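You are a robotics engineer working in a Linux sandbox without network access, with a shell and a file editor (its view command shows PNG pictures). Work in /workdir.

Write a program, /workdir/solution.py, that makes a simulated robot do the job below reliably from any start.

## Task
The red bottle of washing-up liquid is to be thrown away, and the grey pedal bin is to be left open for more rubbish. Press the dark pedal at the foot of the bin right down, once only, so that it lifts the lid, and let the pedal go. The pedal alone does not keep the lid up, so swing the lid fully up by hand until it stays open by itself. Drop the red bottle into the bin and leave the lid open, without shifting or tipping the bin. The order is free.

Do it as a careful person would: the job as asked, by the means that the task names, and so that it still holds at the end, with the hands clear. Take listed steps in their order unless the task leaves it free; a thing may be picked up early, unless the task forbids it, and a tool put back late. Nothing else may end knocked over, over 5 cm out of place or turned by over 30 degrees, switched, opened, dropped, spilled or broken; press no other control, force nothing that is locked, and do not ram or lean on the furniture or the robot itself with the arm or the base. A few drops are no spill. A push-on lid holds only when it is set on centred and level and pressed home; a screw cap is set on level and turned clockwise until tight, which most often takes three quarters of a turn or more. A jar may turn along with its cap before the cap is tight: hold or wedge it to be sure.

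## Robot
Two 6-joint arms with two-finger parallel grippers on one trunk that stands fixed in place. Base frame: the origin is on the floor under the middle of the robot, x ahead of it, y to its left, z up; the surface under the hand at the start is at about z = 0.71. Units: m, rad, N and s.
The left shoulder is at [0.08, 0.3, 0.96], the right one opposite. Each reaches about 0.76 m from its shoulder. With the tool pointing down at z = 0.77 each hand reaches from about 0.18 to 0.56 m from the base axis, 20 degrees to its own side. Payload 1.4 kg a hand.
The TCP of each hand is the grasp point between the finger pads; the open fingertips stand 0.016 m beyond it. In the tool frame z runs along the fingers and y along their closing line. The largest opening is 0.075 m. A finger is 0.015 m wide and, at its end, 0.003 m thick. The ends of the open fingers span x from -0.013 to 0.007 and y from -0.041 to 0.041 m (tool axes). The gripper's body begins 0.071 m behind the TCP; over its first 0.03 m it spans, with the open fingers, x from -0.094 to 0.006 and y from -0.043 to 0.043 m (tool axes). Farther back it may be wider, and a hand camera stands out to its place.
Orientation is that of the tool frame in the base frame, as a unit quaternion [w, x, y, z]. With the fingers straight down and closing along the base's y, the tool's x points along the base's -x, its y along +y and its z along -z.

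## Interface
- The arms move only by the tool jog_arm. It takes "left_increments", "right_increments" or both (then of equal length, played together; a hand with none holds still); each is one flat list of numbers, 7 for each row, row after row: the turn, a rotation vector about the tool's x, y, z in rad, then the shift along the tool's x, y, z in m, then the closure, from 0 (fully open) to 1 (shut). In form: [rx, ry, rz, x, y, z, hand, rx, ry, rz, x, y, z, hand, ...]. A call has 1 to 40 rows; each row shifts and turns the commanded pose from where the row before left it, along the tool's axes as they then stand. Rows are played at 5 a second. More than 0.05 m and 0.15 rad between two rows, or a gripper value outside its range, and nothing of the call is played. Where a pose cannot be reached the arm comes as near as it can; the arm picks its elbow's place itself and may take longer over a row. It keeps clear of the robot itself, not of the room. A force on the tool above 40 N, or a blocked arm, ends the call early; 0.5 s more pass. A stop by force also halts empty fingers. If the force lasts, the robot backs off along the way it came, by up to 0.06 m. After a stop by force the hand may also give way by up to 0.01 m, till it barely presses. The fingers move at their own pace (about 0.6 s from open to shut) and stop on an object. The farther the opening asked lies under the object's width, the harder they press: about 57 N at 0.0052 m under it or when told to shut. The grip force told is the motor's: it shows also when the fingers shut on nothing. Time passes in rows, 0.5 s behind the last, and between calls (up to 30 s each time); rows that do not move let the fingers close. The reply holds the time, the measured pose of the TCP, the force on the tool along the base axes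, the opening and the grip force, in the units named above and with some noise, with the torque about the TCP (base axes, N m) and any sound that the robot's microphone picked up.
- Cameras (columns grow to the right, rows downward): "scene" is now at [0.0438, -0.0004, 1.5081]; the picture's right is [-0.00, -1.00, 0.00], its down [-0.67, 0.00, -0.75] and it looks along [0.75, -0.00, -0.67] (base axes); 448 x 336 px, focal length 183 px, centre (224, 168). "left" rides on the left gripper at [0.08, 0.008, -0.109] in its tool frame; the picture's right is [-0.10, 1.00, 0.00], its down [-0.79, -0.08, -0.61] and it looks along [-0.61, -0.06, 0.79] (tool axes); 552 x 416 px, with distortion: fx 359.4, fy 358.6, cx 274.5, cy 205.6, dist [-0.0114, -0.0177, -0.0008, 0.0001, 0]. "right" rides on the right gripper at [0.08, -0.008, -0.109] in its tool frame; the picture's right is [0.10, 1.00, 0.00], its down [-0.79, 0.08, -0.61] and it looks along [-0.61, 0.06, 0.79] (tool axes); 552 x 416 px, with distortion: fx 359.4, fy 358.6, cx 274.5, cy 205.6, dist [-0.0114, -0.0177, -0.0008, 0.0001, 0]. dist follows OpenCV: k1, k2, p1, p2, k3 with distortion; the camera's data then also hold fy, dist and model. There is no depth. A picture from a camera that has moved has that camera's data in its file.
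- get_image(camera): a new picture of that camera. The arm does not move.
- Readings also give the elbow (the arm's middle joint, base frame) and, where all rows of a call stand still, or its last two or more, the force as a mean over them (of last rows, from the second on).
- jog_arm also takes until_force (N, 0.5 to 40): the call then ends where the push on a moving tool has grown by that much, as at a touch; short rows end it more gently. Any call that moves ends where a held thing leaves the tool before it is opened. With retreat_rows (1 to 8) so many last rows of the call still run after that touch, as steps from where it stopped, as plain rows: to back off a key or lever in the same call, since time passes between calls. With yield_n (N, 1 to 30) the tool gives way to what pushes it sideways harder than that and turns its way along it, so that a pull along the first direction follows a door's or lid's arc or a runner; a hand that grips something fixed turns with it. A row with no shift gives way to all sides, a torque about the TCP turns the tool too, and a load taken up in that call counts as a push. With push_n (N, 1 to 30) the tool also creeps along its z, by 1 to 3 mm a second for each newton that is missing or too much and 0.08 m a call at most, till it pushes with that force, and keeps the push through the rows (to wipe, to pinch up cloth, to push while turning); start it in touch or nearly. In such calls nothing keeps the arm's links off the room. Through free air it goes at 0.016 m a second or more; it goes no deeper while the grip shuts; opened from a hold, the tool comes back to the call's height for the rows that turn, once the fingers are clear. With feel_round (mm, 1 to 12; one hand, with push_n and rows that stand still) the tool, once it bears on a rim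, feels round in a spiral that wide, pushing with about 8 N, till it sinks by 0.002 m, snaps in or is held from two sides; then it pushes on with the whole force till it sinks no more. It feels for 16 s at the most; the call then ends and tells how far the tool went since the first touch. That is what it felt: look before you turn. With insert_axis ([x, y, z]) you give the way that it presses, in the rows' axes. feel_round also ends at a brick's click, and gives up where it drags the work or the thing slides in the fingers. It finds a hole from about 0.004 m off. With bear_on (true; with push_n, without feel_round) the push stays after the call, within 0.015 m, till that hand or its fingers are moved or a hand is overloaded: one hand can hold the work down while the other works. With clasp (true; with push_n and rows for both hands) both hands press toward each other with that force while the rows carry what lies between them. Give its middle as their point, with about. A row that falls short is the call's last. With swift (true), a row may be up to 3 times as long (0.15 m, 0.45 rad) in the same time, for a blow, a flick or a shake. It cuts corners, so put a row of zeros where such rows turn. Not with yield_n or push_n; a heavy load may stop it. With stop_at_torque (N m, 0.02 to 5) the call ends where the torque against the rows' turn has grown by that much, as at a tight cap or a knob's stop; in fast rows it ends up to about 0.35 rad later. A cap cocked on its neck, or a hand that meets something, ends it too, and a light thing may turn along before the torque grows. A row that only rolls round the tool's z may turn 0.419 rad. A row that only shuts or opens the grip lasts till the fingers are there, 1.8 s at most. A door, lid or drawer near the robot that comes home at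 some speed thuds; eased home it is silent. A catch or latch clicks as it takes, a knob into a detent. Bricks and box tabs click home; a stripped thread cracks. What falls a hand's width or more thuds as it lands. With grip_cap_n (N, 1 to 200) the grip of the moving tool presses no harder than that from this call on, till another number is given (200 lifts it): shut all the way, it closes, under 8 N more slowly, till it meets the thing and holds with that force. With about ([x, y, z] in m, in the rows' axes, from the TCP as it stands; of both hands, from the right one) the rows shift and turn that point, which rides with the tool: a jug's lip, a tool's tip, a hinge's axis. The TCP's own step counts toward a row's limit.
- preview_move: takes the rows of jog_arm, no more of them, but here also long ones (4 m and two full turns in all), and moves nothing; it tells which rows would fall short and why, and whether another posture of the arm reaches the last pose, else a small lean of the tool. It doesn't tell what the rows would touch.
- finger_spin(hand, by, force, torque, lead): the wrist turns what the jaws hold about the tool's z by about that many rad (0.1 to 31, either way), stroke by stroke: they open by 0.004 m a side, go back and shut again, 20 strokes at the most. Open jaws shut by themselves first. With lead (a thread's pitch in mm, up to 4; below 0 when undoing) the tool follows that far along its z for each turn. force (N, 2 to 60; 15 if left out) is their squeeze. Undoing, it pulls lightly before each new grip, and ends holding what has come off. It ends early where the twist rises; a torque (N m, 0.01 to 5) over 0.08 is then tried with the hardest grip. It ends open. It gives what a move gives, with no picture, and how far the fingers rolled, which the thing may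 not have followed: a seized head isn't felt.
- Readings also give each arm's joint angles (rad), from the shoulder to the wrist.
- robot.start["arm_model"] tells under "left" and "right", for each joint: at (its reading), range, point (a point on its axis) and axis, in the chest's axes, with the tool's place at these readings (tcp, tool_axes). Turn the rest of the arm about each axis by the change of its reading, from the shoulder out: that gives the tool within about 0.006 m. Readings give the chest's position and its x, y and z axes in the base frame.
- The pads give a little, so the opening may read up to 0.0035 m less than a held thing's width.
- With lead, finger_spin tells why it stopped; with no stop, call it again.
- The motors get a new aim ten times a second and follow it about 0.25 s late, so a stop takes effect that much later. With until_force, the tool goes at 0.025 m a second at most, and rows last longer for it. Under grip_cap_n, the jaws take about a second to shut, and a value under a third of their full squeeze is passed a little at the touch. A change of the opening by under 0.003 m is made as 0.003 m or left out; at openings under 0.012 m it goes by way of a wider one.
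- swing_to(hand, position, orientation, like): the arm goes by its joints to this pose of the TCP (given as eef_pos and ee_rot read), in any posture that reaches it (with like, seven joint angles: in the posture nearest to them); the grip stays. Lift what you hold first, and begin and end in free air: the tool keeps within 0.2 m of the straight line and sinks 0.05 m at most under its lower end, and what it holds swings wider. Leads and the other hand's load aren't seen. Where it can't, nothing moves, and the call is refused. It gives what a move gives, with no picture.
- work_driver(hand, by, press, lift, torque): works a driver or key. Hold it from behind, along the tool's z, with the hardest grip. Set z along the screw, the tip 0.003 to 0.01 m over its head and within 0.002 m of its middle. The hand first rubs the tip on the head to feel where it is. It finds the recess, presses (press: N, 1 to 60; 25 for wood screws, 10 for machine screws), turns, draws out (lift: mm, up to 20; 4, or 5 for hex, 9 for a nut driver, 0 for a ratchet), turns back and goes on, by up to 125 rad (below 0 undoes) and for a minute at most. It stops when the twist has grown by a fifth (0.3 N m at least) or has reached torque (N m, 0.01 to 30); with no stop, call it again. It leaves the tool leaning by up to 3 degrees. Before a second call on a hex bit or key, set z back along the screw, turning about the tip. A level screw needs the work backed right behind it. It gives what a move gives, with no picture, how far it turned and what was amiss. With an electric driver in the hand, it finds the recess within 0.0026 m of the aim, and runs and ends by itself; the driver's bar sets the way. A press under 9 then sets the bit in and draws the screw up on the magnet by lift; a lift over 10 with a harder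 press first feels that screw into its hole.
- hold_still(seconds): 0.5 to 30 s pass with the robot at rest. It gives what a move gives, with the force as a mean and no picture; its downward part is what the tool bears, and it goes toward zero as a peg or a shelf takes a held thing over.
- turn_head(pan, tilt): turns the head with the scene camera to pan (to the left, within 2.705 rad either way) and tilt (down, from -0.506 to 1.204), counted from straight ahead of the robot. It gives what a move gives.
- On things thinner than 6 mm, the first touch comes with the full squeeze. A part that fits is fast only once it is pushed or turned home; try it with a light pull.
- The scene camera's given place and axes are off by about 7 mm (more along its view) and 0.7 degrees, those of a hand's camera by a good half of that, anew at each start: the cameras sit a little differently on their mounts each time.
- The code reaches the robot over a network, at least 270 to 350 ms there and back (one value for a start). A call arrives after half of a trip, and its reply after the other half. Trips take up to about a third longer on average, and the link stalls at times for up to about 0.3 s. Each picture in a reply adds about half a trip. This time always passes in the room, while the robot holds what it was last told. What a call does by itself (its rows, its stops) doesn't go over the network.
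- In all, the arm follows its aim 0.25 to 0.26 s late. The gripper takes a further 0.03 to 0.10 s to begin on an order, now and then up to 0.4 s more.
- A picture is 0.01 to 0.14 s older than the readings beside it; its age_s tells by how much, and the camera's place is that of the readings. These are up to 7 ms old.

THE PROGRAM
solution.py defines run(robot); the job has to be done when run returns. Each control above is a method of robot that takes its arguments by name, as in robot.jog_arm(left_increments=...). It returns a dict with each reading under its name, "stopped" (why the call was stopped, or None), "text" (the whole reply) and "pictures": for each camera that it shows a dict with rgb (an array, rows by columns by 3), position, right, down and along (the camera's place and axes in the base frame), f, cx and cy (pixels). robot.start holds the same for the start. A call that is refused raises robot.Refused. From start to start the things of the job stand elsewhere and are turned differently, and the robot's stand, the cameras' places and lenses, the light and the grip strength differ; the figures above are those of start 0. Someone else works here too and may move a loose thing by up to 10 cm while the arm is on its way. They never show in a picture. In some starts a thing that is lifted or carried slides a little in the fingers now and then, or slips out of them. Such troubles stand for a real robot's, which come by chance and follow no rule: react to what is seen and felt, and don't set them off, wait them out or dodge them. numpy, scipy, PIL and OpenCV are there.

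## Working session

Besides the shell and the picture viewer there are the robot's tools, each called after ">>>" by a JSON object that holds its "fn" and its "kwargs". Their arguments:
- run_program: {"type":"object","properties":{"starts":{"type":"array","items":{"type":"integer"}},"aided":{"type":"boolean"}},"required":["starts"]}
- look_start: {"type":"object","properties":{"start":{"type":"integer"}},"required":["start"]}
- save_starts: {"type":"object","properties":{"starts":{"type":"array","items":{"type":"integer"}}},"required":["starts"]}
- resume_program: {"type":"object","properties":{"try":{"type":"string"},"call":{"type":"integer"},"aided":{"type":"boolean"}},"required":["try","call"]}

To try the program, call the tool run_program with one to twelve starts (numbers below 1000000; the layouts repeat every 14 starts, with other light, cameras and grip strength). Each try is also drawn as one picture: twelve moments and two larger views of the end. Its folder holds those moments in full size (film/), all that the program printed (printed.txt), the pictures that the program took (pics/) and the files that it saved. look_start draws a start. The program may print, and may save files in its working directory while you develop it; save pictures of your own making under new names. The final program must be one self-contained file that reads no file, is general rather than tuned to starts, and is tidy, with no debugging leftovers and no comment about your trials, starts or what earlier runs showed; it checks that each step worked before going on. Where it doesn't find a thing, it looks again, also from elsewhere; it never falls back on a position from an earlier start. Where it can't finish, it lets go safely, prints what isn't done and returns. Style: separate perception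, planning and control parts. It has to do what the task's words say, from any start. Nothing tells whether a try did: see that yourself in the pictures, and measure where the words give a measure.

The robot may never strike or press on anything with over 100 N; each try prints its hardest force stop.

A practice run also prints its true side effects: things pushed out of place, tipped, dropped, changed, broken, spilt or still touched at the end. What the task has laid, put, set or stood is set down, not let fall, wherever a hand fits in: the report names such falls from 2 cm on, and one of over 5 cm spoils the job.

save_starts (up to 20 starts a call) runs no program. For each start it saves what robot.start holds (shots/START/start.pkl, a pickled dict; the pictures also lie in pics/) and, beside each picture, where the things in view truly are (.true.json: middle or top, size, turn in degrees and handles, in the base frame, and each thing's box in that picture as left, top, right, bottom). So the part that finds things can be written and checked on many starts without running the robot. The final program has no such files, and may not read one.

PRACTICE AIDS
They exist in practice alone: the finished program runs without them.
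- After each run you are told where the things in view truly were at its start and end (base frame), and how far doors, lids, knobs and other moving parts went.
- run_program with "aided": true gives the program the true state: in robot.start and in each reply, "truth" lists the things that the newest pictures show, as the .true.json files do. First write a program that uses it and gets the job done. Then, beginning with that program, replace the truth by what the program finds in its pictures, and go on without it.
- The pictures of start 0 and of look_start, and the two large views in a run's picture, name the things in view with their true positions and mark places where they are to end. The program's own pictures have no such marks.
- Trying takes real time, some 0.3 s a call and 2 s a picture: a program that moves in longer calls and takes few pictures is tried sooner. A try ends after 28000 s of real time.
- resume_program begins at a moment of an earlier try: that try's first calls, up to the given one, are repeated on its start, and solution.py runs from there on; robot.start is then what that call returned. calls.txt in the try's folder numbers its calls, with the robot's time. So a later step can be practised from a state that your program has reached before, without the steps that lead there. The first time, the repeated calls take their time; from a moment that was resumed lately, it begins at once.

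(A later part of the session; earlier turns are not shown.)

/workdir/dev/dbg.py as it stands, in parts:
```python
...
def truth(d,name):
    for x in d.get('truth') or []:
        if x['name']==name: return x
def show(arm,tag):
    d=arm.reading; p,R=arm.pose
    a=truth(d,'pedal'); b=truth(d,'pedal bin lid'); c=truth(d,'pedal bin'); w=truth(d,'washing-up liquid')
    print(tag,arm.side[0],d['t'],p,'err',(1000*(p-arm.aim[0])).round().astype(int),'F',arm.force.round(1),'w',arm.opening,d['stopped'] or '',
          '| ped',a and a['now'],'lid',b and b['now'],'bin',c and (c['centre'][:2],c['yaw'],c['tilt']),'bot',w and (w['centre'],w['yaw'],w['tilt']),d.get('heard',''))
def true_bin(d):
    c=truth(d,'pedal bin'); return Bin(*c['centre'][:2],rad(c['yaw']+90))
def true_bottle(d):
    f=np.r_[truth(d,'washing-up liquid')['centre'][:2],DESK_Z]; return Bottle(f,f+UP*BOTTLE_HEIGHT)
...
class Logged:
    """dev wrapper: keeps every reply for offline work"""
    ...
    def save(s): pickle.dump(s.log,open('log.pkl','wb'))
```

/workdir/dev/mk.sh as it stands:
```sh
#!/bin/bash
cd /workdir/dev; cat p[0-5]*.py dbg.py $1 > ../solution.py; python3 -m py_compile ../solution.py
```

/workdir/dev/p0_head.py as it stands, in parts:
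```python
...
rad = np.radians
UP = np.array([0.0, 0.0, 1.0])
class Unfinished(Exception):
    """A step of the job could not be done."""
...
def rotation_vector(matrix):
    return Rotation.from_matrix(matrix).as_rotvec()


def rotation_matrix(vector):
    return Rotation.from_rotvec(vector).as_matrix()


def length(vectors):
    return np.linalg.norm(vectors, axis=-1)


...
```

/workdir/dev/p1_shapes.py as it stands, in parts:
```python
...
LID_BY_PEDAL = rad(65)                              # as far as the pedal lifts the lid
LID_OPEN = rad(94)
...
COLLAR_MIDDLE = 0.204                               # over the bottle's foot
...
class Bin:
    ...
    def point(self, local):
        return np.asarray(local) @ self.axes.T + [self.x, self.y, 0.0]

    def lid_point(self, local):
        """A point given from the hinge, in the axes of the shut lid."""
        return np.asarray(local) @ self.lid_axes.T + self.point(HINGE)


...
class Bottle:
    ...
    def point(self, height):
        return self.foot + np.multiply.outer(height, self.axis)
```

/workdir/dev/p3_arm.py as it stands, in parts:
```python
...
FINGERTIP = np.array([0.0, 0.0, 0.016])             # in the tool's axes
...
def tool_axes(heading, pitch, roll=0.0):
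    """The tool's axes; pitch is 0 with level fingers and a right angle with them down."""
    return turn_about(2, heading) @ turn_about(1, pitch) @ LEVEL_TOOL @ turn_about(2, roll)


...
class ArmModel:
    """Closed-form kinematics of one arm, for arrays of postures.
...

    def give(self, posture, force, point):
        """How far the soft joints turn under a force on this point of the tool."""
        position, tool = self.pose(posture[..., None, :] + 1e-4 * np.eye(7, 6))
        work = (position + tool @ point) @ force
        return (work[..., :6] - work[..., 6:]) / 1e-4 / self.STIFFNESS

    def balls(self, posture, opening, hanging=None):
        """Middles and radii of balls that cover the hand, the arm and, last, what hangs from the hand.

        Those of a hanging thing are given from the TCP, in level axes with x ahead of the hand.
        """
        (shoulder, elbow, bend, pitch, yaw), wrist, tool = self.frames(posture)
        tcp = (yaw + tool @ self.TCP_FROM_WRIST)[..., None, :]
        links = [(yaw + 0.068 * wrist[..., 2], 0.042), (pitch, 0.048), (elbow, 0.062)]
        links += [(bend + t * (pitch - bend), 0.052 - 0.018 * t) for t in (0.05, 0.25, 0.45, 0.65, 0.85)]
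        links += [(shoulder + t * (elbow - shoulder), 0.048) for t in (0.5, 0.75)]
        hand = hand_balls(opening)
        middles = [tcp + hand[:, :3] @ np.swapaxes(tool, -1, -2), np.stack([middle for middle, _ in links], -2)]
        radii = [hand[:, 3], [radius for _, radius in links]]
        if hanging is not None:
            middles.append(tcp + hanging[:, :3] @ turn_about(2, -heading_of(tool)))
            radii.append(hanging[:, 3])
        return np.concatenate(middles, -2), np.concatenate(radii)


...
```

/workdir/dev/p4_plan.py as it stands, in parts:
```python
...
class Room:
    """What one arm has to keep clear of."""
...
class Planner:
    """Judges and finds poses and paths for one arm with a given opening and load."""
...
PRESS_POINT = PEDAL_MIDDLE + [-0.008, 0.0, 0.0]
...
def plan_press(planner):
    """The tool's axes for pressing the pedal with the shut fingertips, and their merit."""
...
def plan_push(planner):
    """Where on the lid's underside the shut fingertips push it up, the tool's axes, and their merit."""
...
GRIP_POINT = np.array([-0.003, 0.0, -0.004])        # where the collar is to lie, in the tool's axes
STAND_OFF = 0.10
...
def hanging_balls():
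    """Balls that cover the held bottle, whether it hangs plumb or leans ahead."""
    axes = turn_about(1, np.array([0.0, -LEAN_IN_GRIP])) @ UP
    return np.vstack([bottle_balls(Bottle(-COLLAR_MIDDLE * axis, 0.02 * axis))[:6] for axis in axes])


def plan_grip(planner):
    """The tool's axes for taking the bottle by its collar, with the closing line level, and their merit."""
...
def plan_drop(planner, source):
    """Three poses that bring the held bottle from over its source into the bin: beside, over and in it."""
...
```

```bash
cd /workdir; cat dev/p4_plan.py dev/p5_ctl.py
```

```text
@dataclass(frozen=True)
class Room:
    """What one arm has to keep clear of."""
    bin: Bin
    bottle: Bottle
    other_arm: tuple

    CLUTTER_Z = DESK_Z + 0.11       # the desk counts as bare only before the pedal and round the bottle

    def gaps(self, points):
        """For each obstacle, the points' signed distances to it."""
        z = points[..., 2]
        in_bin = (points - self.bin.point([0.0, 0.0, 0.0])) @ self.bin.axes
        in_lid = (points - self.bin.point(HINGE)) @ self.bin.lid_axes
        from_pedal = in_bin - PEDAL_MIDDLE
        from_disc = in_lid - [-HINGE[0], 0.0, LID_THICKNESS / 2 - 0.002]
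        from_tab = np.abs(in_lid - [-0.262, 0.0, 0.002]) - [0.014, 0.037, 0.005]
        from_axis = length(in_bin[..., :2])
        bare = np.maximum(0.22 - length(from_pedal[..., :2]), BIN_RADIUS - from_axis)
        gaps = {
            "wall": box_gap(np.abs(from_axis - BIN_RADIUS + 0.005) - 0.005, z - RIM_Z),
            "lid": np.minimum(box_gap(length(from_disc[..., :2]) - LID_RADIUS,
                                      np.abs(from_disc[..., 2]) - LID_THICKNESS / 2),
                              box_gap(*np.moveaxis(from_tab, -1, 0))),
            "pedal": box_gap(np.abs(from_pedal[..., 0]) - 0.028, np.abs(from_pedal[..., 1]) - 0.04,
                             from_pedal[..., 2]),
            "desk": z - DESK_Z,
            "trunk": np.minimum(box_gap(points[..., 0] - 0.15, z - 0.88),
                                box_gap(length(points[..., :2]) - 0.07, z - 1.6)),
        }
        middles, radii = self.other_arm
        flat = points.reshape(-1, 3)
        gaps["other arm"] = (distance.cdist(flat, middles) - radii).min(-1).reshape(z.shape) - 0.02
        if self.bottle is not None:
            balls = bottle_balls(self.bottle)
            gaps["bottle"] = (distance.cdist(flat, balls[:, :3]) - balls[:, 3]).min(-1).reshape(z.shape)
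            bare = np.maximum(bare, 0.2 - length((points - self.bottle.point(0.14))[..., :2]))
        gaps["clutter"] = box_gap(z - self.CLUTTER_Z, bare)
        return gaps


def bottle_balls(bottle):
    """Balls (x, y, z, radius) that cover the bottle, however it is turned about its axis."""
    heights, radii = np.array([(0.025, 0.043), (0.06, 0.042), (0.095, 0.042), (0.13, 0.042), (0.16, 0.033),
                               (0.185, 0.02), (0.205, 0.016), (0.217, 0.01)]).T
    return np.column_stack([bottle.point(heights), radii])


@dataclass(frozen=True)
class Planner:
    """Judges and finds poses and paths for one arm with a given opening and load."""
    model: ArmModel
    room: Room
    opening: float
    hanging: np.ndarray = None

    def with_lid(self, angle):
        return replace(self, room=replace(self.room, bin=replace(self.room.bin, lid=angle)))

    def clearance(self, postures, touching=None):
        """The least gap in each posture. Touching maps an obstacle to the balls that may meet it."""
        middles, radii = self.model.balls(postures, self.opening, self.hanging)
        least = np.inf
        for name, gap in self.room.gaps(middles).items():
            gap = gap - radii
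            if touching and name in touching:
                gap[..., touching[name]] = np.inf
            least = np.minimum(least, gap.min(-1))
        return least

    def merit(self, positions, tools, touching=None):
        """The clearance of each pose, cut down where a joint is near its limit."""
        postures, spare = self.model.posture(positions, tools)
        merit = 0.2 * (spare - 0.05)
        within = merit > 0
        if within.any():
            merit[within] = np.minimum(merit[within], self.clearance(postures[within], touching))
        return merit

    def path(self, start, goal, margin=0.04, fits=None):
        """Postures from start to goal, straight if that is clear, else by one or two places between.

        Near the ends, the margin shrinks to the clearance that they have. Fits may rule postures out.
        """
        ends = np.array([start, goal])
        end_gaps = self.clearance(ends) - 0.003
        end_places = self.model.pose(ends)[0]

        def shortfall(routes, steps):
            postures = route_postures(routes, steps)
            away = length(self.model.pose(postures)[0][..., None, :] - end_places)
            wanted = np.minimum(margin, (end_gaps + 0.25 * np.maximum(away - 0.01, 0)).min(-1))
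            lack = wanted - self.clearance(postures)
            if fits is not None:
                lack = np.where(fits(postures), lack, 1.0)
            return lack.max(-1)

        if shortfall(ends[None], 60)[0] <= 0:
            return route_postures(ends, 60)
        rng = np.random.default_rng(0)
        low, high = self.model.limits.T + [[0.1], [-0.1]]
        for spread in (0.15, 0.25, 0.35, 0.5, 0.5, 0.7, 0.7, 0.9):
            shares = np.sort(rng.uniform(0, 1, (250, 2, 1)), axis=1)
            offsets = spread * (rng.normal(size=(250, 1, 6)) + 0.5 * rng.normal(size=(250, 2, 6)))
            between = np.clip(start + shares * (goal - start) + offsets, low, high)
            routes = np.concatenate([np.tile(start, (250, 1, 1)), between, np.tile(goal, (250, 1, 1))], 1)
            routes = routes[shortfall(routes, 5) <= 0]
            for route in routes[np.argsort(length(np.diff(routes, axis=1)).sum(-1))]:
                if shortfall(route[None], 30)[0] <= 0:
                    return route_postures(route, 30)
        return None


def route_postures(routes, steps):
    """Evenly spaced postures along each leg of routes (..., corner, joint)."""
    shares = np.arange(1, steps + 1)[:, None] / steps
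    legs = routes[..., :-1, None, :] + shares * np.diff(routes, axis=-2)[..., None, :]
    return np.concatenate([routes[..., :1, :], legs.reshape(routes.shape[:-2] + (-1, 6))], -2)


def bearing(model, point):
    away = point - model.base
    return np.arctan2(away[..., 1], away[..., 0])


PRESS_POINT = PEDAL_MIDDLE + [-0.008, 0.0, 0.0]
TIPS = slice(0, TIP_BALLS)


def plan_press(planner):
    """The tool's axes for pressing the pedal with the shut fingertips, and their merit."""
    bin_ = planner.room.bin
    point = bin_.point(PRESS_POINT)
    swing, pitch, roll = grid(rad(np.arange(-50, 51, 10)), rad(np.arange(40, 81, 5)), rad(np.arange(-90, 91, 15)))
    tools = tool_axes(bearing(planner.model, point) + swing, pitch, roll)
    touching = {"pedal": slice(0, FINGER_BALLS), "desk": slice(0, FINGER_BALLS)}
    merit = np.min([planner.merit(point + rise * UP - tools @ FINGERTIP, tools, touching)
                    for rise in (0.05, 0.0, -PEDAL_TRAVEL)], 0)
    best = np.argmax(np.minimum(merit, 0.035) + 0.008 * pitch - 0.004 * np.abs(swing) - 0.002 * np.abs(roll))
    return tools[best], merit[best]


def plan_push(planner):
    """Where on the lid's underside the shut fingertips push it up, the tool's axes, and their merit."""
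    bin_ = planner.room.bin
    reach, side, swing, pitch, roll = grid((0.17, 0.19, 0.21), (-0.05, -0.025, 0.0, 0.025, 0.05),
                                           rad(np.arange(-45, 46, 15)), rad([-30, -20, -10, 0]), rad([-50, -25, 0, 25, 50]))
    spots = np.column_stack([-reach, side, np.full_like(reach, -0.002)])
    tools = tool_axes(bearing(planner.model, bin_.point(HINGE)) + swing, pitch, roll)
    merit = np.inf
    for lid, hand in ((LID_BY_PEDAL, LID_BY_PEDAL - rad(14)), (LID_BY_PEDAL,) * 2, (LID_OPEN,) * 2):
        tips = replace(bin_, lid=hand).lid_point(spots)
        merit = np.minimum(merit, planner.with_lid(lid).merit(tips - tools @ FINGERTIP, tools, {"lid": slice(0, 10)}))
    square = tools[:, :, 2] @ bin_.axes[:, 0]
    best = np.argmax(np.minimum(merit, 0.025) + 0.02 * square + 0.1 * reach - 0.05 * np.abs(side) - 0.003 * np.abs(roll))
    return spots[best], tools[best], merit[best]


GRIP_POINT = np.array([-0.003, 0.0, -0.004])        # where the collar is to lie, in the tool's axes
STAND_OFF = 0.10
LEAN_IN_GRIP = rad(20)                              # the bottle leans so far before it swivels in the fingers


def hanging_balls():
    """Balls that cover the held bottle, whether it hangs plumb or leans ahead."""
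    axes = turn_about(1, np.array([0.0, -LEAN_IN_GRIP])) @ UP
    return np.vstack([bottle_balls(Bottle(-COLLAR_MIDDLE * axis, 0.02 * axis))[:6] for axis in axes])


def plan_grip(planner):
    """The tool's axes for taking the bottle by its collar, with the closing line level, and their merit."""
    bottle = planner.room.bottle
    collar = bottle.point(COLLAR_MIDDLE)
    swing, pitch = grid(rad(np.arange(-60, 61, 5)), rad(np.arange(0, 61, 5)))
    tools = tool_axes(bearing(planner.model, collar) + swing, pitch)
    grips = collar - tools @ GRIP_POINT
    touching = {"bottle": slice(0, FINGER_BALLS)}
    merit = np.min([planner.merit(grips + offset, tools, touching)
                    for offset in (-STAND_OFF * tools[..., 2], 0.0, 0.08 * UP)], 0)
    best = np.argmax(np.minimum(merit, 0.035) - 0.01 * np.abs(pitch - rad(10)) - 0.015 * np.abs(swing))
    return tools[best], merit[best]


CARRY_Z = RIM_Z + COLLAR_MIDDLE + 0.04


def plan_drop(planner, source):
    """Three poses that bring the held bottle from over its source into the bin: beside, over and in it."""
    bin_, model = planner.room.bin, planner.model
    middle = bin_.point([0.0, 0.0, CARRY_Z])
    heading = bearing(model, middle)
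    ahead = turn_about(2, heading)[:, 0]

    short, pitch = grid(np.arange(0.02, 0.061, 0.005), rad(np.arange(-25, 11, 2.5)))
    places, tools = middle - short[:, None] * ahead, tool_axes(heading, pitch)
    spare = model.posture(places, tools)[1]
    best = np.argmax(np.minimum(spare, 0.3) - 4 * short + 0.1 * pitch)
    over, carry_pitch = (places[best], tools[best]), pitch[best]
    if spare[best] < 0.05:
        return None

    away, round_ = grid(np.arange(0.22, 0.33, 0.02), rad(np.arange(-180, 180, 5)))
    places = middle + away[:, None] * turn_about(2, round_)[..., 0]
    tools = tool_axes(bearing(model, places), carry_pitch)
    below = np.min([planner.merit(places - drop * UP, tools) for drop in (0.0, 0.1)], 0)
    best = np.argmax(np.minimum(below, 0.045) - 0.1 * length((places - source)[:, :2]))
    beside = places[best], tools[best]
    if below[best] < 0.02:
        return None

    short, pitch, sink = grid(np.arange(0.01, 0.051, 0.01), carry_pitch + rad(np.arange(0, 21, 5)),
                              np.arange(0.0, 0.2, 0.01))
    places, tools = middle - short[:, None] * ahead - sink[:, None] * UP, tool_axes(heading, pitch)
    merit = replace(planner, hanging=planner.hanging[:6]).merit(places, tools)
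    best = np.argmax(np.minimum(merit, 0.028) + 0.05 * sink - 0.03 * short)
    return beside, over, (places[best], tools[best])


# ----------------------------------------------------------------- control

OPEN, SHUT = 0.0, 1.0


class Arm:
    """Moves one arm. The aim is the commanded pose, which the soft arm only nearly takes."""
    ROW_SHIFT, ROW_TURN, MOST_ROWS = 0.04, 0.13, 40

    def __init__(self, robot, side):
        self.robot, self.side = robot, side
        self.model = ArmModel(robot.start, side)
        self.reading = robot.start
        self.aim = self.pose
        self.closure = OPEN

    @property
    def pose(self):
        w, x, y, z = self.reading[f"{self.side}_ee_rot"]
        return np.array(self.reading[f"{self.side}_eef_pos"]), Rotation.from_quat([x, y, z, w]).as_matrix()

    @property
    def posture(self):
        return self.model.posture(*self.pose)[0]

    @property
    def opening(self):
        return self.reading[f"{self.side}_width"]

    @property
    def force(self):
        return np.array(self.reading.get(f"{self.side}_mean force", self.reading[f"{self.side}_ft_force"]))

    def play(self, rows, **options):
        flat = [float(value) for row in rows for value in (*row, self.closure)]
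        self.reading = self.robot.jog_arm(**{f"{self.side}_increments": flat}, **options)
        if self.reading["stopped"]:
            self.aim = self.pose
        return not self.reading["stopped"]

    def rest(self, rows=2, **options):
        return self.play(np.zeros((rows, 6)), **options)

    def grip(self, closure, **options):
        self.closure = closure
        self.rest(1, **options)

    def follow(self, positions, tools, pace=1.0):
        """Lead the aim through these poses, easing in and out. False if the robot stopped early."""
        positions = np.vstack([self.aim[0], positions])
        turns = Rotation.from_matrix(np.concatenate([[self.aim[1]], tools]))
        costs = np.maximum(length(np.diff(positions, axis=0)) / self.ROW_SHIFT,
                           (turns[:-1].inv() * turns[1:]).magnitude() / self.ROW_TURN) / pace
        marks = np.concatenate([[0.0], np.cumsum(costs + 1e-6)])
        rows_in_all = np.pi / 2 * marks[-1]
        calls = int(np.ceil(rows_in_all / self.MOST_ROWS))
        count = max(int(np.ceil(rows_in_all / calls)), 2)
        eased = (1 - np.cos(np.pi * np.arange(1, count + 1) / count)) / 2
        for call in range(calls):
            at = np.minimum((call + eased) / calls, 1.0) * marks[-1]
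            places = np.column_stack([np.interp(at, marks, column) for column in positions.T])
            rows = []
            for place, tool in zip(places, Slerp(marks, turns)(at).as_matrix()):
                position, axes = self.aim
                rows.append([*rotation_vector(axes.T @ tool), *((place - position) @ axes)])
                self.aim = place, tool
            if not self.play(rows):
                return False
        return True

    def move(self, position, tool=None, pace=1.0):
        return self.follow([position], [self.aim[1] if tool is None else tool], pace)

    def shift(self, step, pace=1.0):
        return self.move(self.aim[0] + step, pace=pace)

    def settle(self, position, tool=None, pace=0.4):
        """Move to a pose in free air, and take up what the joints' friction leaves of the way."""
        self.move(position, tool, pace)
        for _ in range(3):
            miss = position - self.pose[0]
            if length(miss) < 0.002 or length(self.aim[0] - position) > 0.012:
                break
            self.shift(0.8 * miss, pace)
```

```bash
cd /workdir; cat dev/dbg.py dev/e5.py dev/logs.py dev/vis.py dev/t_plan.py dev/sheet.py
```

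```text
np.set_printoptions(precision=4, suppress=True, linewidth=200)
def truth(d,name):
    for x in d.get('truth') or []:
        if x['name']==name: return x
def show(arm,tag):
    d=arm.reading; p,R=arm.pose
    a=truth(d,'pedal'); b=truth(d,'pedal bin lid'); c=truth(d,'pedal bin'); w=truth(d,'washing-up liquid')
    print(tag,arm.side[0],d['t'],p,'err',(1000*(p-arm.aim[0])).round().astype(int),'F',arm.force.round(1),'w',arm.opening,d['stopped'] or '',
          '| ped',a and a['now'],'lid',b and b['now'],'bin',c and (c['centre'][:2],c['yaw'],c['tilt']),'bot',w and (w['centre'],w['yaw'],w['tilt']),d.get('heard',''))
def true_bin(d):
    c=truth(d,'pedal bin'); return Bin(*c['centre'][:2],rad(c['yaw']+90))
def true_bottle(d):
    f=np.r_[truth(d,'washing-up liquid')['centre'][:2],DESK_Z]; return Bottle(f,f+UP*BOTTLE_HEIGHT)
import pickle
class Logged:
    """dev wrapper: keeps every reply for offline work"""
    def __init__(s,robot):
        s._r=robot; s.start=robot.start; s.Refused=robot.Refused; s.log=[('start',{},robot.start)]; s.tag=''
    def __getattr__(s,name):
        f=getattr(s._r,name)
        def call(**kw):
            d=f(**kw); s.log.append((name,dict(kw,tag=s.tag),d)); return d
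        return call
    def save(s): pickle.dump(s.log,open('log.pkl','wb'))
def run(robot):
    robot=Logged(robot)
    try: go(robot)
    finally: robot.save()
def go(robot):
    L,R=Arm(robot,'left'),Arm(robot,'right')
    b=true_bin(robot.start); bo=true_bottle(robot.start)
    def planner(a,o,b,opening=0.0): return Planner(a.model,Room(b,bo,o.model.balls(o.posture,o.opening)),opening)
    def travel(a,P,p,T):
        path=P.path(a.posture,a.model.posture(p,T)[0]); a.follow(*a.model.pose(path[1:])); show(a,'travel')
    def pic(c,tag): robot.tag=tag; robot.get_image(camera=c); robot.tag=''
    for a,s in((L,1),(R,-1)):
        a.closure=SHUT
        a.move([0.27,s*0.33,0.98],tool_axes(0,rad(80)))
    pic('scene','ready')
    P=planner(L,R,b); T,m=plan_press(P)
    pt=b.point(PRESS_POINT)-T@FINGERTIP
    travel(L,P,pt+0.05*UP-0.07*T[:,2],T)
    pic('left','far')
    L.settle(pt+0.05*UP)
    pic('left','hover')
    L.settle(pt+0.025*UP); show(L,'near')
    pic('left','near')
    for i in range(16):
        L.shift(-0.007*UP,pace=0.1); show(L,'press')
        if truth(L.reading,'pedal')['now']>6.2: break
    pic('scene','pressed')
    b=replace(b,lid=LID_BY_PEDAL)
    P=planner(R,L,b); sp,T2,m=plan_push(P); print(sp,m)
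    at=lambda a: replace(b,lid=rad(a)).lid_point(sp)-T2@FINGERTIP
    travel(R,P,at(51),T2)
    pic('scene','before'); pic('right','before')
    for a in (74,78,81,84,87,90):
        R.move(at(a-3),pace=0.4); R.move(at(a),pace=0.15); show(R,f'push{a}')
        pic('scene','push'); pic('right','push')
        R.move(at(55),pace=0.3); R.rest(10); show(R,'back')
        pic('scene','back')
        if truth(R.reading,'pedal bin lid')['now']>93: break
    L.shift(0.1*UP,pace=0.15); show(L,'release')
    b=replace(b,lid=LID_OPEN)
    travel(R,planner(R,L,b),np.array([0.27,-0.33,0.98]),tool_axes(0,rad(80)))
    travel(L,planner(L,R,b),np.array([0.27,0.33,0.98]),tool_axes(0,rad(80)))
    pic('scene','open')
    bo=true_bottle(robot.log[-1][2]); print(bo)
    L.grip(OPEN)
    g=bo.point(0.203); T=tool_axes(bearing(L.model,g),rad(30))
    travel(L,planner(L,R,b,0.075),g-0.1*T[:,2],T)
    pic('left','pre'); show(L,'pre')
    bo=true_bottle(L.reading); g=bo.point(0.203)+0.008*UP
    L.settle(g-0.05*T[:,2]); pic('left','pre2')
    L.settle(g+0.005*T[:,2]); pic('left','at'); L.rest(5); show(L,'at')
    L.grip(SHUT); show(L,'shut'); pic('left','shut'); print(L.reading['left_finger_force'])
    L.shift(0.05*UP,pace=0.3); L.rest(5); show(L,'lift'); pic('left','lift'); pic('scene','lift')
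    for p in (20,10,0,-10):
        L.move(L.aim[0]+0.03*UP,tool_axes(bearing(L.model,g),rad(p)),pace=0.5); L.rest(5); show(L,f'pitch{p}')
    pic('left','tilt'); pic('scene','tilt')
import pickle,numpy as np
from PIL import Image, ImageDraw
def loadlog(run): return pickle.load(open(f'/workdir/runs/{run}/log.pkl','rb'))
def pics(run):
    out=[]
    for i,(n,kw,d) in enumerate(loadlog(run)):
        for c,p in (d.get('pictures') or {}).items(): out.append((i,kw.get('tag',''),c,p,d))
    return out
def sheet(items,cols,w,out='/workdir/pics/a.png'):
    h=int(w*items[0][1].shape[0]/items[0][1].shape[1]); W=Image.new('RGB',(cols*w,((len(items)+cols-1)//cols)*h))
    for i,(t,a) in enumerate(items):
        im=Image.fromarray(a).resize((w,h),Image.BICUBIC); ImageDraw.Draw(im).text((3,3),t,fill=(255,255,0)); W.paste(im,((i%cols)*w,(i//cols)*h))
    W.save(out)
import json, numpy as np, cv2
from PIL import Image
def load(path):
    c=json.load(open(path.replace('.png','.json'))); c={k:(np.array(v) if isinstance(v,list) else v) for k,v in c.items()}
    c['rgb']=np.array(Image.open(path).convert('RGB')); return c
def proj(c,P):
    P=np.atleast_2d(P)-c['position']; z=P@c['along']; x=P@c['right']/z; y=P@c['down']/z
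    if 'dist' in c:
        k1,k2,p1,p2,k3=c['dist']; r=x*x+y*y; s=1+k1*r+k2*r*r+k3*r**3
        x,y=x*s+2*p1*x*y+p2*(r+2*x*x), y*s+p1*(r+2*y*y)+2*p2*x*y
    return np.c_[c['cx']+c['f']*x,c['cy']+c.get('fy',c['f'])*y],z
import sys,pickle,json,time; sys.path.insert(0,'dev')
exec(''.join(open(f'dev/{f}.py').read() for f in('p0_head','p1_shapes','p3_arm','p4_plan')))
from lib0 import quat_to_mat
np.set_printoptions(precision=3,suppress=True,linewidth=160)
def hpr(R):
    h=np.arctan2(R[1,2],R[0,2]); p=-np.arcsin(R[2,2]); L=tool_axes(h,p).T@R
    return np.degrees([h,p,np.arctan2(L[1,0],L[0,0])]).round()
def layout(s):
    st=pickle.load(open(f'shots/{s}/start.pkl','rb')); T={t['name']:t for t in json.load(open(f'shots/{s}/pics/000_scene.true.json'))['things']}
    b=Bin(*T['pedal bin']['centre'][:2],rad(T['pedal bin']['yaw']+90)); f=np.r_[T['washing-up liquid']['centre'][:2],DESK_Z]
    return st,b,Bottle(f,f+UP*BOTTLE_HEIGHT)
if __name__=='__main__':
  for s in (0,2,3,6,11,13):
    st,b,bo=layout(s)
    M={k:ArmModel(st,k) for k in('left','right')}
    Q={k:M[k].posture(np.array(st[k+'_eef_pos']),quat_to_mat(st[k+'_ee_rot']))[0] for k in M}
    far=(np.array([[0,0,5.]]),np.array([0.]))
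    for k in M:
        t=time.time()
        P=Planner(M[k],Room(b,bo,far),0.0)
        R,m=plan_press(P); q=M[k].posture(b.point(PRESS_POINT)+0.05*UP-R@FINGERTIP,R)[0]
        path=P.path(Q[k],q)
        sp,R2,m2=plan_push(P)
        print(s,k,'press',hpr(R),round(m,3),q,None if path is None else len(path),'push',sp,hpr(R2),round(m2,3),round(time.time()-t,1))
import sys
from PIL import Image, ImageDraw
out=sys.argv[1]; cols=int(sys.argv[2]); w=int(sys.argv[3]); fs=sys.argv[4:]
h=w*3//4
W=Image.new('RGB',(cols*w,((len(fs)+cols-1)//cols)*h))
for i,f in enumerate(fs):
    im=Image.open(f).convert('RGB').resize((w,h),Image.BICUBIC); ImageDraw.Draw(im).text((3,3),f[-34:],fill=(255,255,0))
    W.paste(im,((i%cols)*w,(i//cols)*h))
W.save(out)
```

```bash
cd /workdir; python3 dev/sheet.py pics/a.png 3 560 start0/pics/000_scene.png shots/3/pics/000_scene.png shots/13/pics/000_scene.png shots/6/pics/000_scene.png shots/9/pics/000_scene.png shots/2/pics/000_scene.png; cat shots/3/pics/000_scene.true.json | head -c 3000; echo; cat shots/3/pics/000_scene.json; cat summ.py
```

```text
{"time_s": 0.0, "things": [{"name": "pedal", "centre": [0.495, 0.0, 0.749], "handles": [[0.493, 0.002, 0.754]], "moves": "turns", "axis": [-0.71, -0.71, 0.0], "pivot": [0.668, -0.173, 0.746], "now": -0.0, "shut_open": [0.0, 6.0], "box": [191, 227, 213, 245]}, {"name": "pedal bin lid", "centre": [0.6, -0.105, 1.073], "handles": [[0.504, -0.009, 1.061]], "moves": "turns", "axis": [0.71, 0.71, 0.0], "pivot": [0.689, -0.194, 1.059], "now": -0.0, "shut_open": [0.0, 94.0], "box": [188, 142, 255, 188]}, {"name": "washing-up liquid", "centre": [0.754, 0.206, 0.822], "size": [0.078, 0.05, 0.225], "yaw": -151.0, "tilt": 0, "foot_top_z": [0.71, 0.935], "box": [147, 170, 166, 207]}, {"name": "pedal bin", "centre":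 [0.601, -0.106, 0.882], "size": [0.25, 0.25, 0.345], "yaw": -135.0, "tilt": 0, "foot_top_z": [0.71, 1.055], "box": [190, 147, 253, 240]}, {"name": "black tin lid", "centre": [0.405, -0.313, 0.727], "size": [0.076, 0.074, 0.011], "yaw": -135.0, "tilt": 0, "foot_top_z": [0.721, 0.732], "box": [268, 237, 286, 254]}, {"name": "black polish tin", "centre": [0.405, -0.313, 0.719], "size": [0.072, 0.072, 0.019], "yaw": -135.0, "tilt": 0, "foot_top_z": [0.71, 0.729]}, {"name": "nail brush", "centre": [0.329, -0.392, 0.727], "size": [0.095, 0.036, 0.034], "yaw": -147.0, "tilt": 0, "foot_top_z": [0.71, 0.744], "box": [291, 248, 316, 270]}, {"name": "sponge", "centre": [0.243, -0.476, 0.726], "corners": [[0.236, -0.529, 0.713], [0.295, -0.462, 0.713], [0.249, -0.422, 0.713], [0.191, -0.49, 0.727]], "top_z": 0.742, "box": [319, 263, 336, 289]}, {"name": "sticker", "centre": [0.624, -0.313, 0.71], "size": [0.048, 0.025, 0.0], "yaw": -125.0, "tilt": 0, "foot_top_z": [0.71, 0.71]}, {"name": "right desk drawer", "centre": [0.227, -0.284, 0.615], "handles": [[0.103, -0.16, 0.63]], "moves": "slides", "axis": [-0.71, 0.71, 0.0], "now": 0.0, "shut_open": [0.0, 0.26], "box": [217, 299, 241, 320]}, {"name": "yellow toothbrush", "centre": [0.737, -0.262, 0.718], "size": [0.183, 0.013, 0.015], "yaw": -25.0, "tilt": 0, "foot_top_z": [0.71, 0.725]}, {"name": "left desk drawer", "centre": [0.581, 0.07, 0.615], "handles": [[0.457, 0.194, 0.63]], "moves": "slides", "axis": [-0.71, 0.71, 0.0], "now": 0.0, "shut_open": [0.0, 0.26], "box": [139, 234, 207, 292]}, {"name": "bar of soap", "centre": [0.151, -0.575, 0.734], "size": [0.087, 0.057, 0.03], "yaw": -135.0, "tilt": 0, "foot_top_z": [0.719, 0.749], "box": [371, 290, 394, 315]}, {"name": "soap dish", "centre": [0.151, -0.575, 0.722], "size": [0.125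, 0.09, 0.024], "yaw": -135.0, "tilt": 0, "foot_top_z": [0.71, 0.734], "box": [371, 287, 399, 323]}]}
{"position": [0.044, -0.0158, 1.5113], "right": [-0.1729, -0.9849, 0.0], "down": [-0.6313, 0.1108, -0.7676], "along": [0.756, -0.1327, -0.6409], "f": 189.1, "cx": 224.0, "cy": 168.0, "age_s": 0.031}import json,pickle,sys,glob
import numpy as np
for s in sorted(int(p.split('/')[1]) for p in glob.glob('shots/*')):
    T=json.load(open(f'shots/{s}/pics/000_scene.true.json'))['things']
    d=pickle.load(open(f'shots/{s}/start.pkl','rb'))
    print('==',s, d['left_eef_pos'], d['right_eef_pos'], d['chest position'], d['head pan, tilt'], d['pictures']['scene']['position'], d['pictures']['scene']['f'],d['pictures']['scene']['rgb'].shape)
    for t in T:
        if t['name'] in('pedal','pedal bin lid','washing-up liquid','pedal bin'):
            print('  ',{k:v for k,v in t.items() if k not in('moves','now')})
    print('   others:',[(t['name'],t['centre']) for t in T if t['name'] not in('pedal','pedal bin lid','washing-up liquid','pedal bin')])
```

View /workdir/pics/a.png

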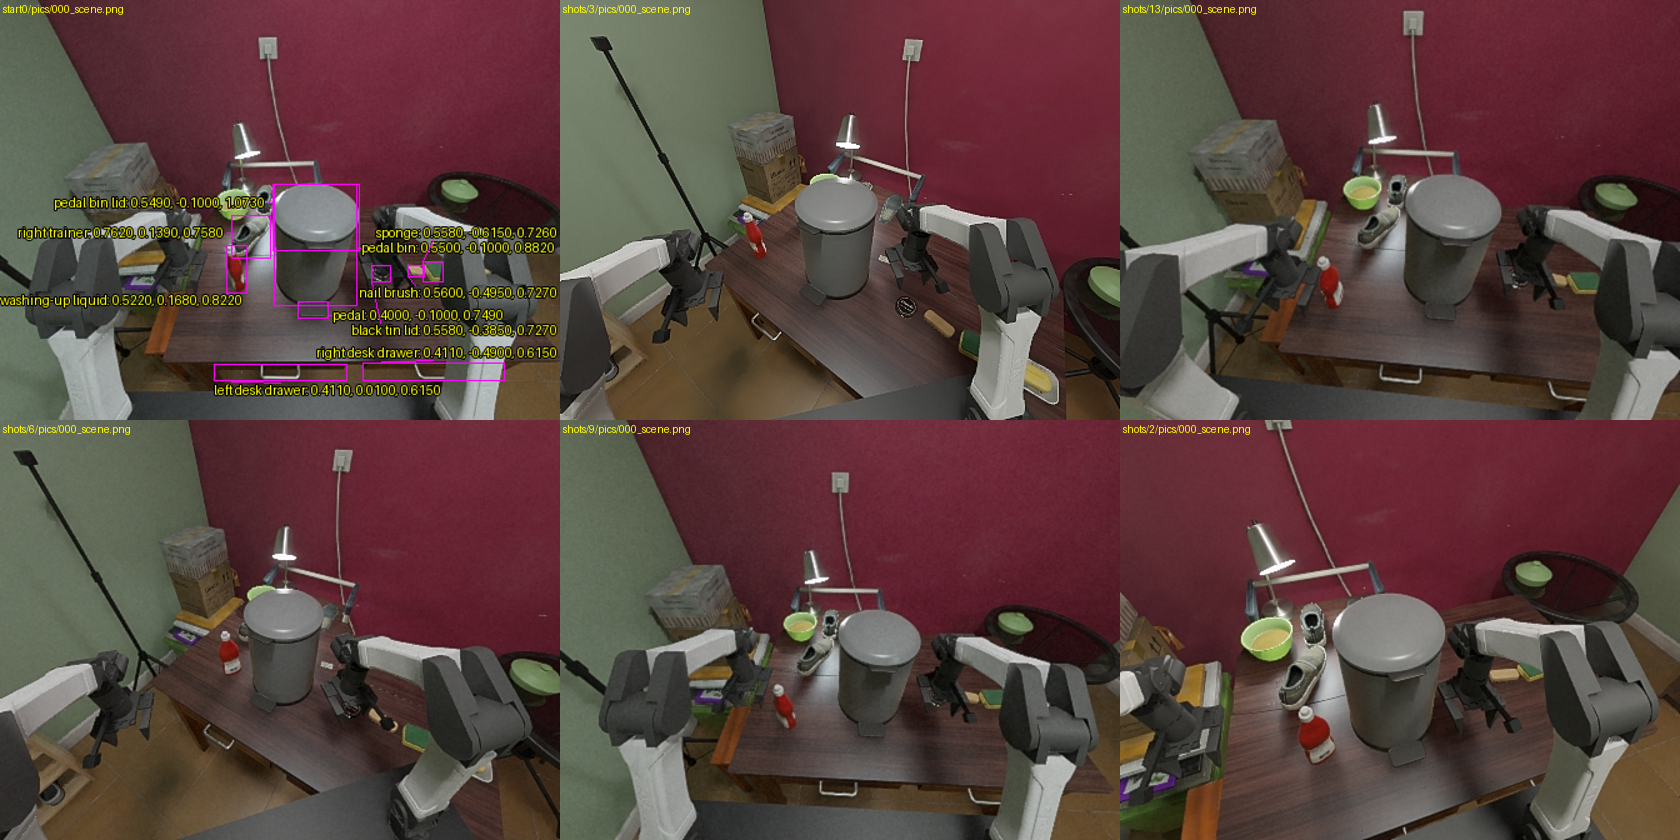

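```bash
cd /workdir; python3 - <<'E'
import re
s=open('dev/p3_arm.py').read()
old=s[s.index("    def give(self"):s.index("    def balls(self")]
new='''    def levers(self, posture):
        """How far the fingertips rise for each radian of each joint."""
        position, tool = self.pose(posture[..., None, :] + 1e-4 * np.eye(7, 6))
        height = (position + tool @ FINGERTIP)[..., 2]
        return (height[..., :6] - height[..., 6:]) / 1e-4

    def give(self, posture):
        """How far the soft joints turn for each newton that pushes the fingertips up."""
        return self.levers(posture) / self.STIFFNESS

'''
open('dev/p3_arm.py','w').write(s.replace(old,new))
E
cat > dev/p5_ctl.py <<'E'
# ----------------------------------------------------------------- control

OPEN, SHUT = 0.0, 1.0


class Stopped(Unfinished):
    """The robot ended a move early."""


class Arm:
    """Moves one arm.

    The goal is the posture that the arm is to take. Its joints are soft, so the aim that the robot is
    given lies beyond the goal: by what they give under the load, and by a trim learnt from the readings.
    """
    ROW_SHIFT, ROW_TURN, MOST_ROWS = 0.04, 0.13, 40

    def __init__(self, robot, side):
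        self.robot, self.side = robot, side
        self.model = ArmModel(robot.start, side)
        self.reading = robot.start
        self.closure = OPEN
        self.start_afresh(load=0.0)

    def start_afresh(self, load):
        """Take the present posture as the goal. The load is the upward force on the fingertips."""
        self.goal, self.load, self.trim = self.posture, load, np.zeros(6)
        self.aim = self.model.pose(self.goal - load * self.model.give(self.goal))

    @property
    def pose(self):
        w, x, y, z = self.reading[f"{self.side}_ee_rot"]
        return np.array(self.reading[f"{self.side}_eef_pos"]), Rotation.from_quat([x, y, z, w]).as_matrix()

    @property
    def posture(self):
        return self.model.posture(*self.pose)[0]

    @property
    def tip(self):
        position, tool = self.pose
        return position + tool @ FINGERTIP

    @property
    def miss(self):
        """The way from where the hand is to where it is to be."""
        return self.model.pose(self.goal)[0] - self.pose[0]

    @property
    def opening(self):
        return self.reading[f"{self.side}_width"]

    def play(self, rows):
        flat = [float(value) for row in rows for value in (*row, self.closure)]
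        self.reading = self.robot.jog_arm(**{f"{self.side}_increments": flat})
        reason = self.reading["stopped"]
        if reason:
            self.wait(1.0)
            self.start_afresh(self.load)
            raise Stopped(f"the {self.side} arm was stopped: {reason}")

    def wait(self, seconds):
        self.reading = self.robot.hold_still(seconds=seconds)

    def grip(self, closure):
        self.closure = closure
        self.play(np.zeros((1, 6)))

    def lead(self, positions, tools, pace):
        """Lead the aim through these poses, easing in and out."""
        positions = np.vstack([self.aim[0], positions])
        turns = Rotation.from_matrix(np.concatenate([[self.aim[1]], tools]))
        costs = np.maximum(length(np.diff(positions, axis=0)) / self.ROW_SHIFT,
                           (turns[:-1].inv() * turns[1:]).magnitude() / self.ROW_TURN) / pace
        marks = np.concatenate([[0.0], np.cumsum(costs + 1e-6)])
        rows_in_all = np.pi / 2 * marks[-1]
        calls = int(np.ceil(rows_in_all / self.MOST_ROWS))
        count = max(int(np.ceil(rows_in_all / calls)), 2)
        eased = (1 - np.cos(np.pi * np.arange(1, count + 1) / count)) / 2
        for call in range(calls):
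            at = np.minimum((call + eased) / calls, 1.0) * marks[-1]
            places = np.column_stack([np.interp(at, marks, column) for column in positions.T])
            rows = []
            for place, tool in zip(places, Slerp(marks, turns)(at).as_matrix()):
                position, axes = self.aim
                rows.append([*rotation_vector(axes.T @ tool), *((place - position) @ axes)])
                self.aim = place, tool
            self.play(rows)

    def follow(self, postures, pace=1.0, load=None):
        """Lead the goal through these postures, while the load changes evenly to a new one."""
        loads = np.linspace(self.load, self.load if load is None else load, len(postures) + 1)[1:]
        aims = postures + self.trim - loads[:, None] * self.model.give(postures)
        self.goal, self.load = postures[-1], loads[-1]
        self.lead(*self.model.pose(aims), pace)

    def move(self, position, tool=None, pace=1.0, load=None):
        """Lead the goal along a straight line."""
        start, axes = self.model.pose(self.goal)
        turn = np.zeros(3) if tool is None else rotation_vector(axes.T @ tool)
        shares = np.linspace(0.05, 1.0, 20)[:, None]
        postures, spare = self.model.posture(start + shares * (position - start), axes @ rotation_matrix(shares * turn))
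        if spare[-1] < 0 or spare.min() < -0.1:
            raise Unfinished(f"the {self.side} arm does not reach so far")
        self.follow(postures, pace, load)

    def shift(self, step, pace=1.0, load=None):
        self.move(self.model.pose(self.goal)[0] + step, pace=pace, load=load)

    def learn(self):
        """In free air: from the next move on, make up for what the joints now lag behind the goal."""
        self.trim = np.clip(self.trim + self.goal - self.posture, -0.06, 0.06)

    def settle(self, within=0.003, tries=4):
        """In free air: bring the hand close to its goal."""
        for _ in range(tries):
            if length(self.miss) < within:
                break
            self.learn()
            self.follow(self.goal[None], pace=0.3)


E
cat > dev/e6.py <<'E'
def run(robot):
    robot=Logged(robot)
    try: go(robot)
    finally: robot.save()
def go(robot):
    L,R=Arm(robot,'left'),Arm(robot,'right')
    S=dict(b=true_bin(robot.start),bo=true_bottle(robot.start))
    def planner(a,hang=None):
        o=R if a is L else L
        return Planner(a.model,Room(S['b'],S['bo'],o.model.balls(o.posture,o.opening)),a.opening,hang)
    def travel(a,p,T,hang=None,fits=None,pace=1.0):
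        path=planner(a,hang).path(a.goal,a.model.posture(p,T)[0],fits=fits); a.follow(path[1:],pace)
    def pic(c,tag): robot.tag=tag; d=robot.get_image(camera=c); robot.tag=''; return d
    ready=lambda a:(np.array([0.27,0.33 if a is L else -0.33,0.98]),tool_axes(0,rad(80)))
    for a in(L,R):
        a.closure=SHUT; a.move(*ready(a))
    pic('scene','ready')
    b=S['b']; T,m=plan_press(planner(L))
    pt=b.point(PRESS_POINT)-T@FINGERTIP
    travel(L,pt+0.05*UP-0.06*T[:,2],T)
    pic('left','far')
    L.move(pt+0.05*UP,pace=0.4); show(L,'h50')
    pic('left','hover')
    L.shift(-0.015*UP,pace=0.3); show(L,'h35'); L.learn()
    L.shift(-0.015*UP,pace=0.3); show(L,'h20'); L.learn()
    pic('scene','near')
    z=L.pose[0][2]; load=0; stalls=0; top=None
    for i in range(45):
        L.move(np.r_[pt[:2],z-0.004],pace=0.15,load=load)
        moved=z-L.pose[0][2]; z=L.pose[0][2]
        show(L,f'press {load:.1f} {1000*moved:.1f}')
        if moved<0.002:
            load+=1.5; stalls+=1
        else: stalls=0
        if stalls>=3 and truth(L.reading,'pedal')['now']>6 or load>30: break
    pic('scene','pressed')
    b=S['b']=replace(b,lid=LID_BY_PEDAL)
    sp,T2,m=plan_push(planner(R))
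    at=lambda a: replace(b,lid=rad(a)).lid_point(sp)-T2@FINGERTIP
    travel(R,at(51),T2)
    pic('scene','before')
    a=84
    for k in range(4):
        R.move(at(a-8),pace=0.4); R.move(at(a),pace=0.15); show(R,f'push{a:.1f}')
        R.move(at(51),pace=0.3); d=pic('scene','back')
        now=truth(d,'pedal bin lid')['now']
        if now>92: break
        a+=93.5-now
    S['b']=b=replace(b,lid=LID_OPEN)
    travel(R,*ready(R))
    L.shift(0.04*UP,pace=0.15,load=0); show(L,'release')
    L.shift(0.04*UP,pace=0.5); show(L,'release')
    L.trim[:]=0
    travel(L,*ready(L))
    d=pic('scene','open')
    bo=S['bo']=true_bottle(d)
    L.grip(OPEN)
    T,m=plan_grip(planner(L)); g=bo.point(COLLAR_MIDDLE)-T@GRIP_POINT
    travel(L,g-STAND_OFF*T[:,2],T); show(L,'pre')
    d=pic('left','pre')
    bo=S['bo']=true_bottle(d); g=bo.point(COLLAR_MIDDLE)-T@GRIP_POINT+0.005*UP
    L.move(g-0.06*T[:,2],pace=0.4); show(L,'pre2'); L.learn(); pic('left','pre2')
    L.move(g-0.03*T[:,2],pace=0.4); show(L,'pre3'); L.learn(); pic('left','pre3')
    L.move(g,pace=0.4); show(L,'at'); L.settle(0.002); show(L,'at'); pic('left','at')
    L.grip(SHUT); show(L,'shut'); pic('left','shut')
    L.shift(0*UP,pace=0.3,load=-4.5); show(L,'load')
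    for k in range(3):
        L.shift(0.025*UP,pace=0.3); show(L,f'lift {L.load:.1f}')
        L.load-=L.miss[2]/(L.model.levers(L.goal)@L.model.give(L.goal))
    pic('left','lift'); pic('scene','lift')
    S['bo']=None
    beside,over,inn=plan_drop(planner(L,hanging_balls()),g)
    level=lambda q: np.abs(L.model.pose(q)[1][...,2,1])<0.1
    travel(L,*beside,hang=hanging_balls(),fits=level,pace=0.6); show(L,'beside'); L.settle(0.006); show(L,'beside')
    pic('left','beside'); pic('scene','beside')
    L.move(*over,pace=0.5); show(L,'over'); L.settle(0.006); show(L,'over')
    pic('left','over'); pic('scene','over')
    L.move(*inn,pace=0.4); show(L,'in'); L.settle(0.006); show(L,'in')
    pic('left','in'); pic('scene','in')
    L.grip(OPEN); L.wait(1.0); L.start_afresh(0.0); show(L,'dropped')
    pic('left','dropped'); pic('scene','dropped')
    travel(L,*ready(L)); show(L,'end')
    pic('scene','end')
E
python3 - <<'E'
s=open('/workdir/dev/dbg.py').read()
a=s.index("def show"); b=s.index("def true_bin")
s=s[:a]+'''def show(arm,tag):
    d=arm.reading; p,R=arm.pose
    a=truth(d,'pedal'); b=truth(d,'pedal bin lid'); c=truth(d,'pedal bin'); w=truth(d,'washing-up liquid')
    mm=lambda v: ','.join(str(int(round(1000*x))) for x in v)
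    print(tag,arm.side[0],d['t'],mm(p),'miss',mm(arm.miss),'F',','.join(str(round(x)) for x in d[arm.side+'_ft_force']),'w',mm([arm.opening]),d['stopped'] or '',
          '|',a and a['now'],b and b['now'],c and (mm(c['centre'][:2]),c['yaw'],c['tilt']),w and (mm(w['centre']),w['tilt']),d.get('heard',''))
'''+s[b:]
open('/workdir/dev/dbg.py','w').write(s)
E
dev/mk.sh e6.py
```

```text
(no output)
```

>>> {"fn": "run_program", "kwargs": {"starts": [3], "aided": true}}

```text
start 3: the program ran to its end; ended at 159 s after 86 calls; force stops 0; side effects: none; picture: runs/007_start3/film.png
truly, at the start (base frame, m): pedal middle [0.495, 0.0, 0.749], turned to -0.0 degrees (shut 0.0, open 6.0); pedal bin lid middle [0.6, -0.105, 1.073], turned to -0.0 degrees (shut 0.0, open 94.0); washing-up liquid middle [0.754, 0.206, 0.822], turned -151.0 degrees; pedal bin middle [0.601, -0.106, 0.882], turned -135.0 degrees; black tin lid middle [0.405, -0.313, 0.727], turned -135.0 degrees; black polish tin middle [0.405, -0.313, 0.719], turned -135.0 degrees; nail brush middle [0.329, -0.392, 0.727], turned -147.0 degrees; sponge middle [0.243, -0.476, 0.726]; sticker middle [0.624, -0.313, 0.71], turned -125.0 degrees; right desk drawer middle [0.227, -0.284, 0.615], slid to 0.0 (shut 0.0, open 0.26); yellow toothbrush middle [0.737, -0.262, 0.718], turned -25.0 degrees; left desk drawer middle [0.581, 0.07, 0.615], slid to 0.0 (shut 0.0, open 0.26); bar of soap middle [0.151, -0.575, 0.734], turned -135.0 degrees; soap dish middle [0.151, -0.575, 0.722], turned -135.0 degrees
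truly, at the end (base frame, m): pedal middle [0.495, 0.0, 0.749], turned to -0.0 degrees (shut 0.0, open 6.0); pedal bin lid middle [0.706, -0.211, 1.184], turned to 94.0 degrees (shut 0.0, open 94.0); pedal bin middle [0.601, -0.106, 0.882], turned -135.0 degrees; nail brush middle [0.329, -0.392, 0.727], turned -147.0 degrees; black tin lid middle [0.405, -0.313, 0.727], turned -135.0 degrees; sponge middle [0.243, -0.476, 0.726]; black polish tin middle [0.405, -0.313, 0.719], turned -135.0 degrees; bar of soap middle [0.151, -0.575, 0.734], turned -135.0 degrees; right desk drawer middle [0.227, -0.284, 0.615], slid to 0.0 (shut 0.0, open 0.26); soap dish middle [0.151, -0.575, 0.722], turned -135.0 degrees; sticker middle [0.624, -0.313, 0.71], turned -125.0 degrees
truly, parts that move: pedal turns from 0 (shut) to 6 (open) degrees: -0 at the start, -0 to 6.5 on the way, -0 at the end; pedal bin lid turns from 0 (shut) to 94 (open) degrees: -0 at the start, -0 to 94 on the way, 94 at the end; right desk drawer slides from 0 (shut) to 260 (open) mm: 0 at the start, 0 to 0 on the way, 0 at the end; left desk drawer slides from 0 (shut) to 260 (open) mm: 0 at the start, 0 to 0 on the way, 0 at the end
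,2,-4 F -5,4,22 w 0  | 6.5 68.2 ('601,-106', -135.0, 0) ('754,206,822', 0) 
push84.0 r 61.4 620,-204,1267 miss 4,0,-3 F -6,-3,-4 w 0  | 6.5 81.5 ('601,-106', -135.0, 0) ('754,206,822', 0) 
push95.9 r 72.1 650,-235,1269 miss 5,0,-4 F -6,-1,-4 w 0  | 6.5 94.0 ('601,-106', -135.0, 0) ('754,206,822', 0) 
release l 94.8 466,20,746 miss 14,-7,22 F 1,1,-3 w 0  | 3.5 94.0 ('601,-106', -135.0, 0) ('754,206,822', 0) 
release l 96.4 476,14,795 miss 4,-2,13 F 1,0,-2 w 0  | -0.0 94.0 ('601,-106', -135.0, 0) ('754,206,822', 0) 
pre l 107.2 660,219,945 miss 4,-1,-1 F -5,1,-2 w 75  | -0.0 94.0 ('601,-106', -135.0, 0) ('754,206,822', 0) 
pre2 l 109.3 699,214,940 miss 1,-1,-5 F -8,2,1 w 75  | -0.0 94.0 ('601,-106', -135.0, 0) ('754,206,822', 0) 
pre3 l 111.4 728,210,926 miss 1,0,-1 F -9,2,1 w 75  | -0.0 94.0 ('601,-106', -135.0, 0) ('754,206,822', 0) 
at l 113.5 756,205,915 miss 0,0,0 F -10,0,0 w 75  | -0.0 94.0 ('601,-106', -135.0, 0) ('754,206,822', 0) 
at l 113.5 756,205,915 miss 0,0,0 F -10,0,0 w 75  | -0.0 94.0 ('601,-106', -135.0, 0) ('754,206,822', 0) 
shut l 115.5 756,206,915 miss 0,0,-1 F -4,1,1 w 30  | -0.0 94.0 ('601,-106', -135.0, 0) ('754,206,823', 0) 
load l 118.6 757,206,918 miss -1,0,-3 F -2,0,-3 w 30  | -0.0 94.0 ('601,-106', -135.0, 0) ('754,206,823', 0) 
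lift -4.5 l 120.4 755,206,920 miss 2,0,20 F -7,2,-7 w 30  | -0.0 94.0 ('601,-106', -135.0, 0) ('748,207,824', 2) 
lift -5.9 l 122.5 761,205,952 miss -4,1,13 F 7,-1,-8 w 30  | -0.0 94.0 ('601,-106', -135.0, 0) ('757,206,855', 0) 
lift -6.8 l 124.3 763,204,989 miss -6,1,1 F 15,-2,-5 w 30  | -0.0 94.0 ('601,-106', -135.0, 0) ('761,205,891', 1) 
beside l 130.6 716,194,1292 miss -5,1,6 F 9,-1,-1 w 30  | -0.0 94.0 ('601,-106', -135.0, 0) ('747,187,1203', 22) 
beside l 133.1 709,194,1304 miss 2,1,-5 F 9,-2,0 w 30  | -0.0 94.0 ('601,-106', -135.0, 0) ('740,187,1216', 21) 
over l 139.8 579,-87,1316 miss 6,-7,-17 F -11,7,-14 w 30  | -0.0 94.0 ('601,-106', -135.0, 0) ('602,-110,1228', 21) 
over l 141.2 584,-94,1301 miss 1,0,-2 F -5,4,-7 w 30  | -0.0 94.0 ('601,-106', -135.0, 0) ('605,-116,1211', 20) 
in l 145.5 574,-88,1175 miss -5,6,4 F 6,-5,-3 w 30  | -0.0 94.0 ('601,-106', -135.0, 0) ('571,-91,1078', 1) 
in l 146.8 569,-83,1179 miss 0,1,0 F 7,-6,-2 w 30  | -0.0 94.0 ('601,-106', -135.0, 0) ('564,-87,1082', 0) 
dropped l 151.0 559,-76,1249 miss 0,0,0 F -1,2,-2 w 75  | -0.0 94.0 ('601,-106', -135.0, 0) ('605,-102,759', 90) 
end l 157.9 274,328,980 miss -4,2,0 F 1,0,1 w 75  | -0.0 94.0 ('601,-106', -135.0, 0) None
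```

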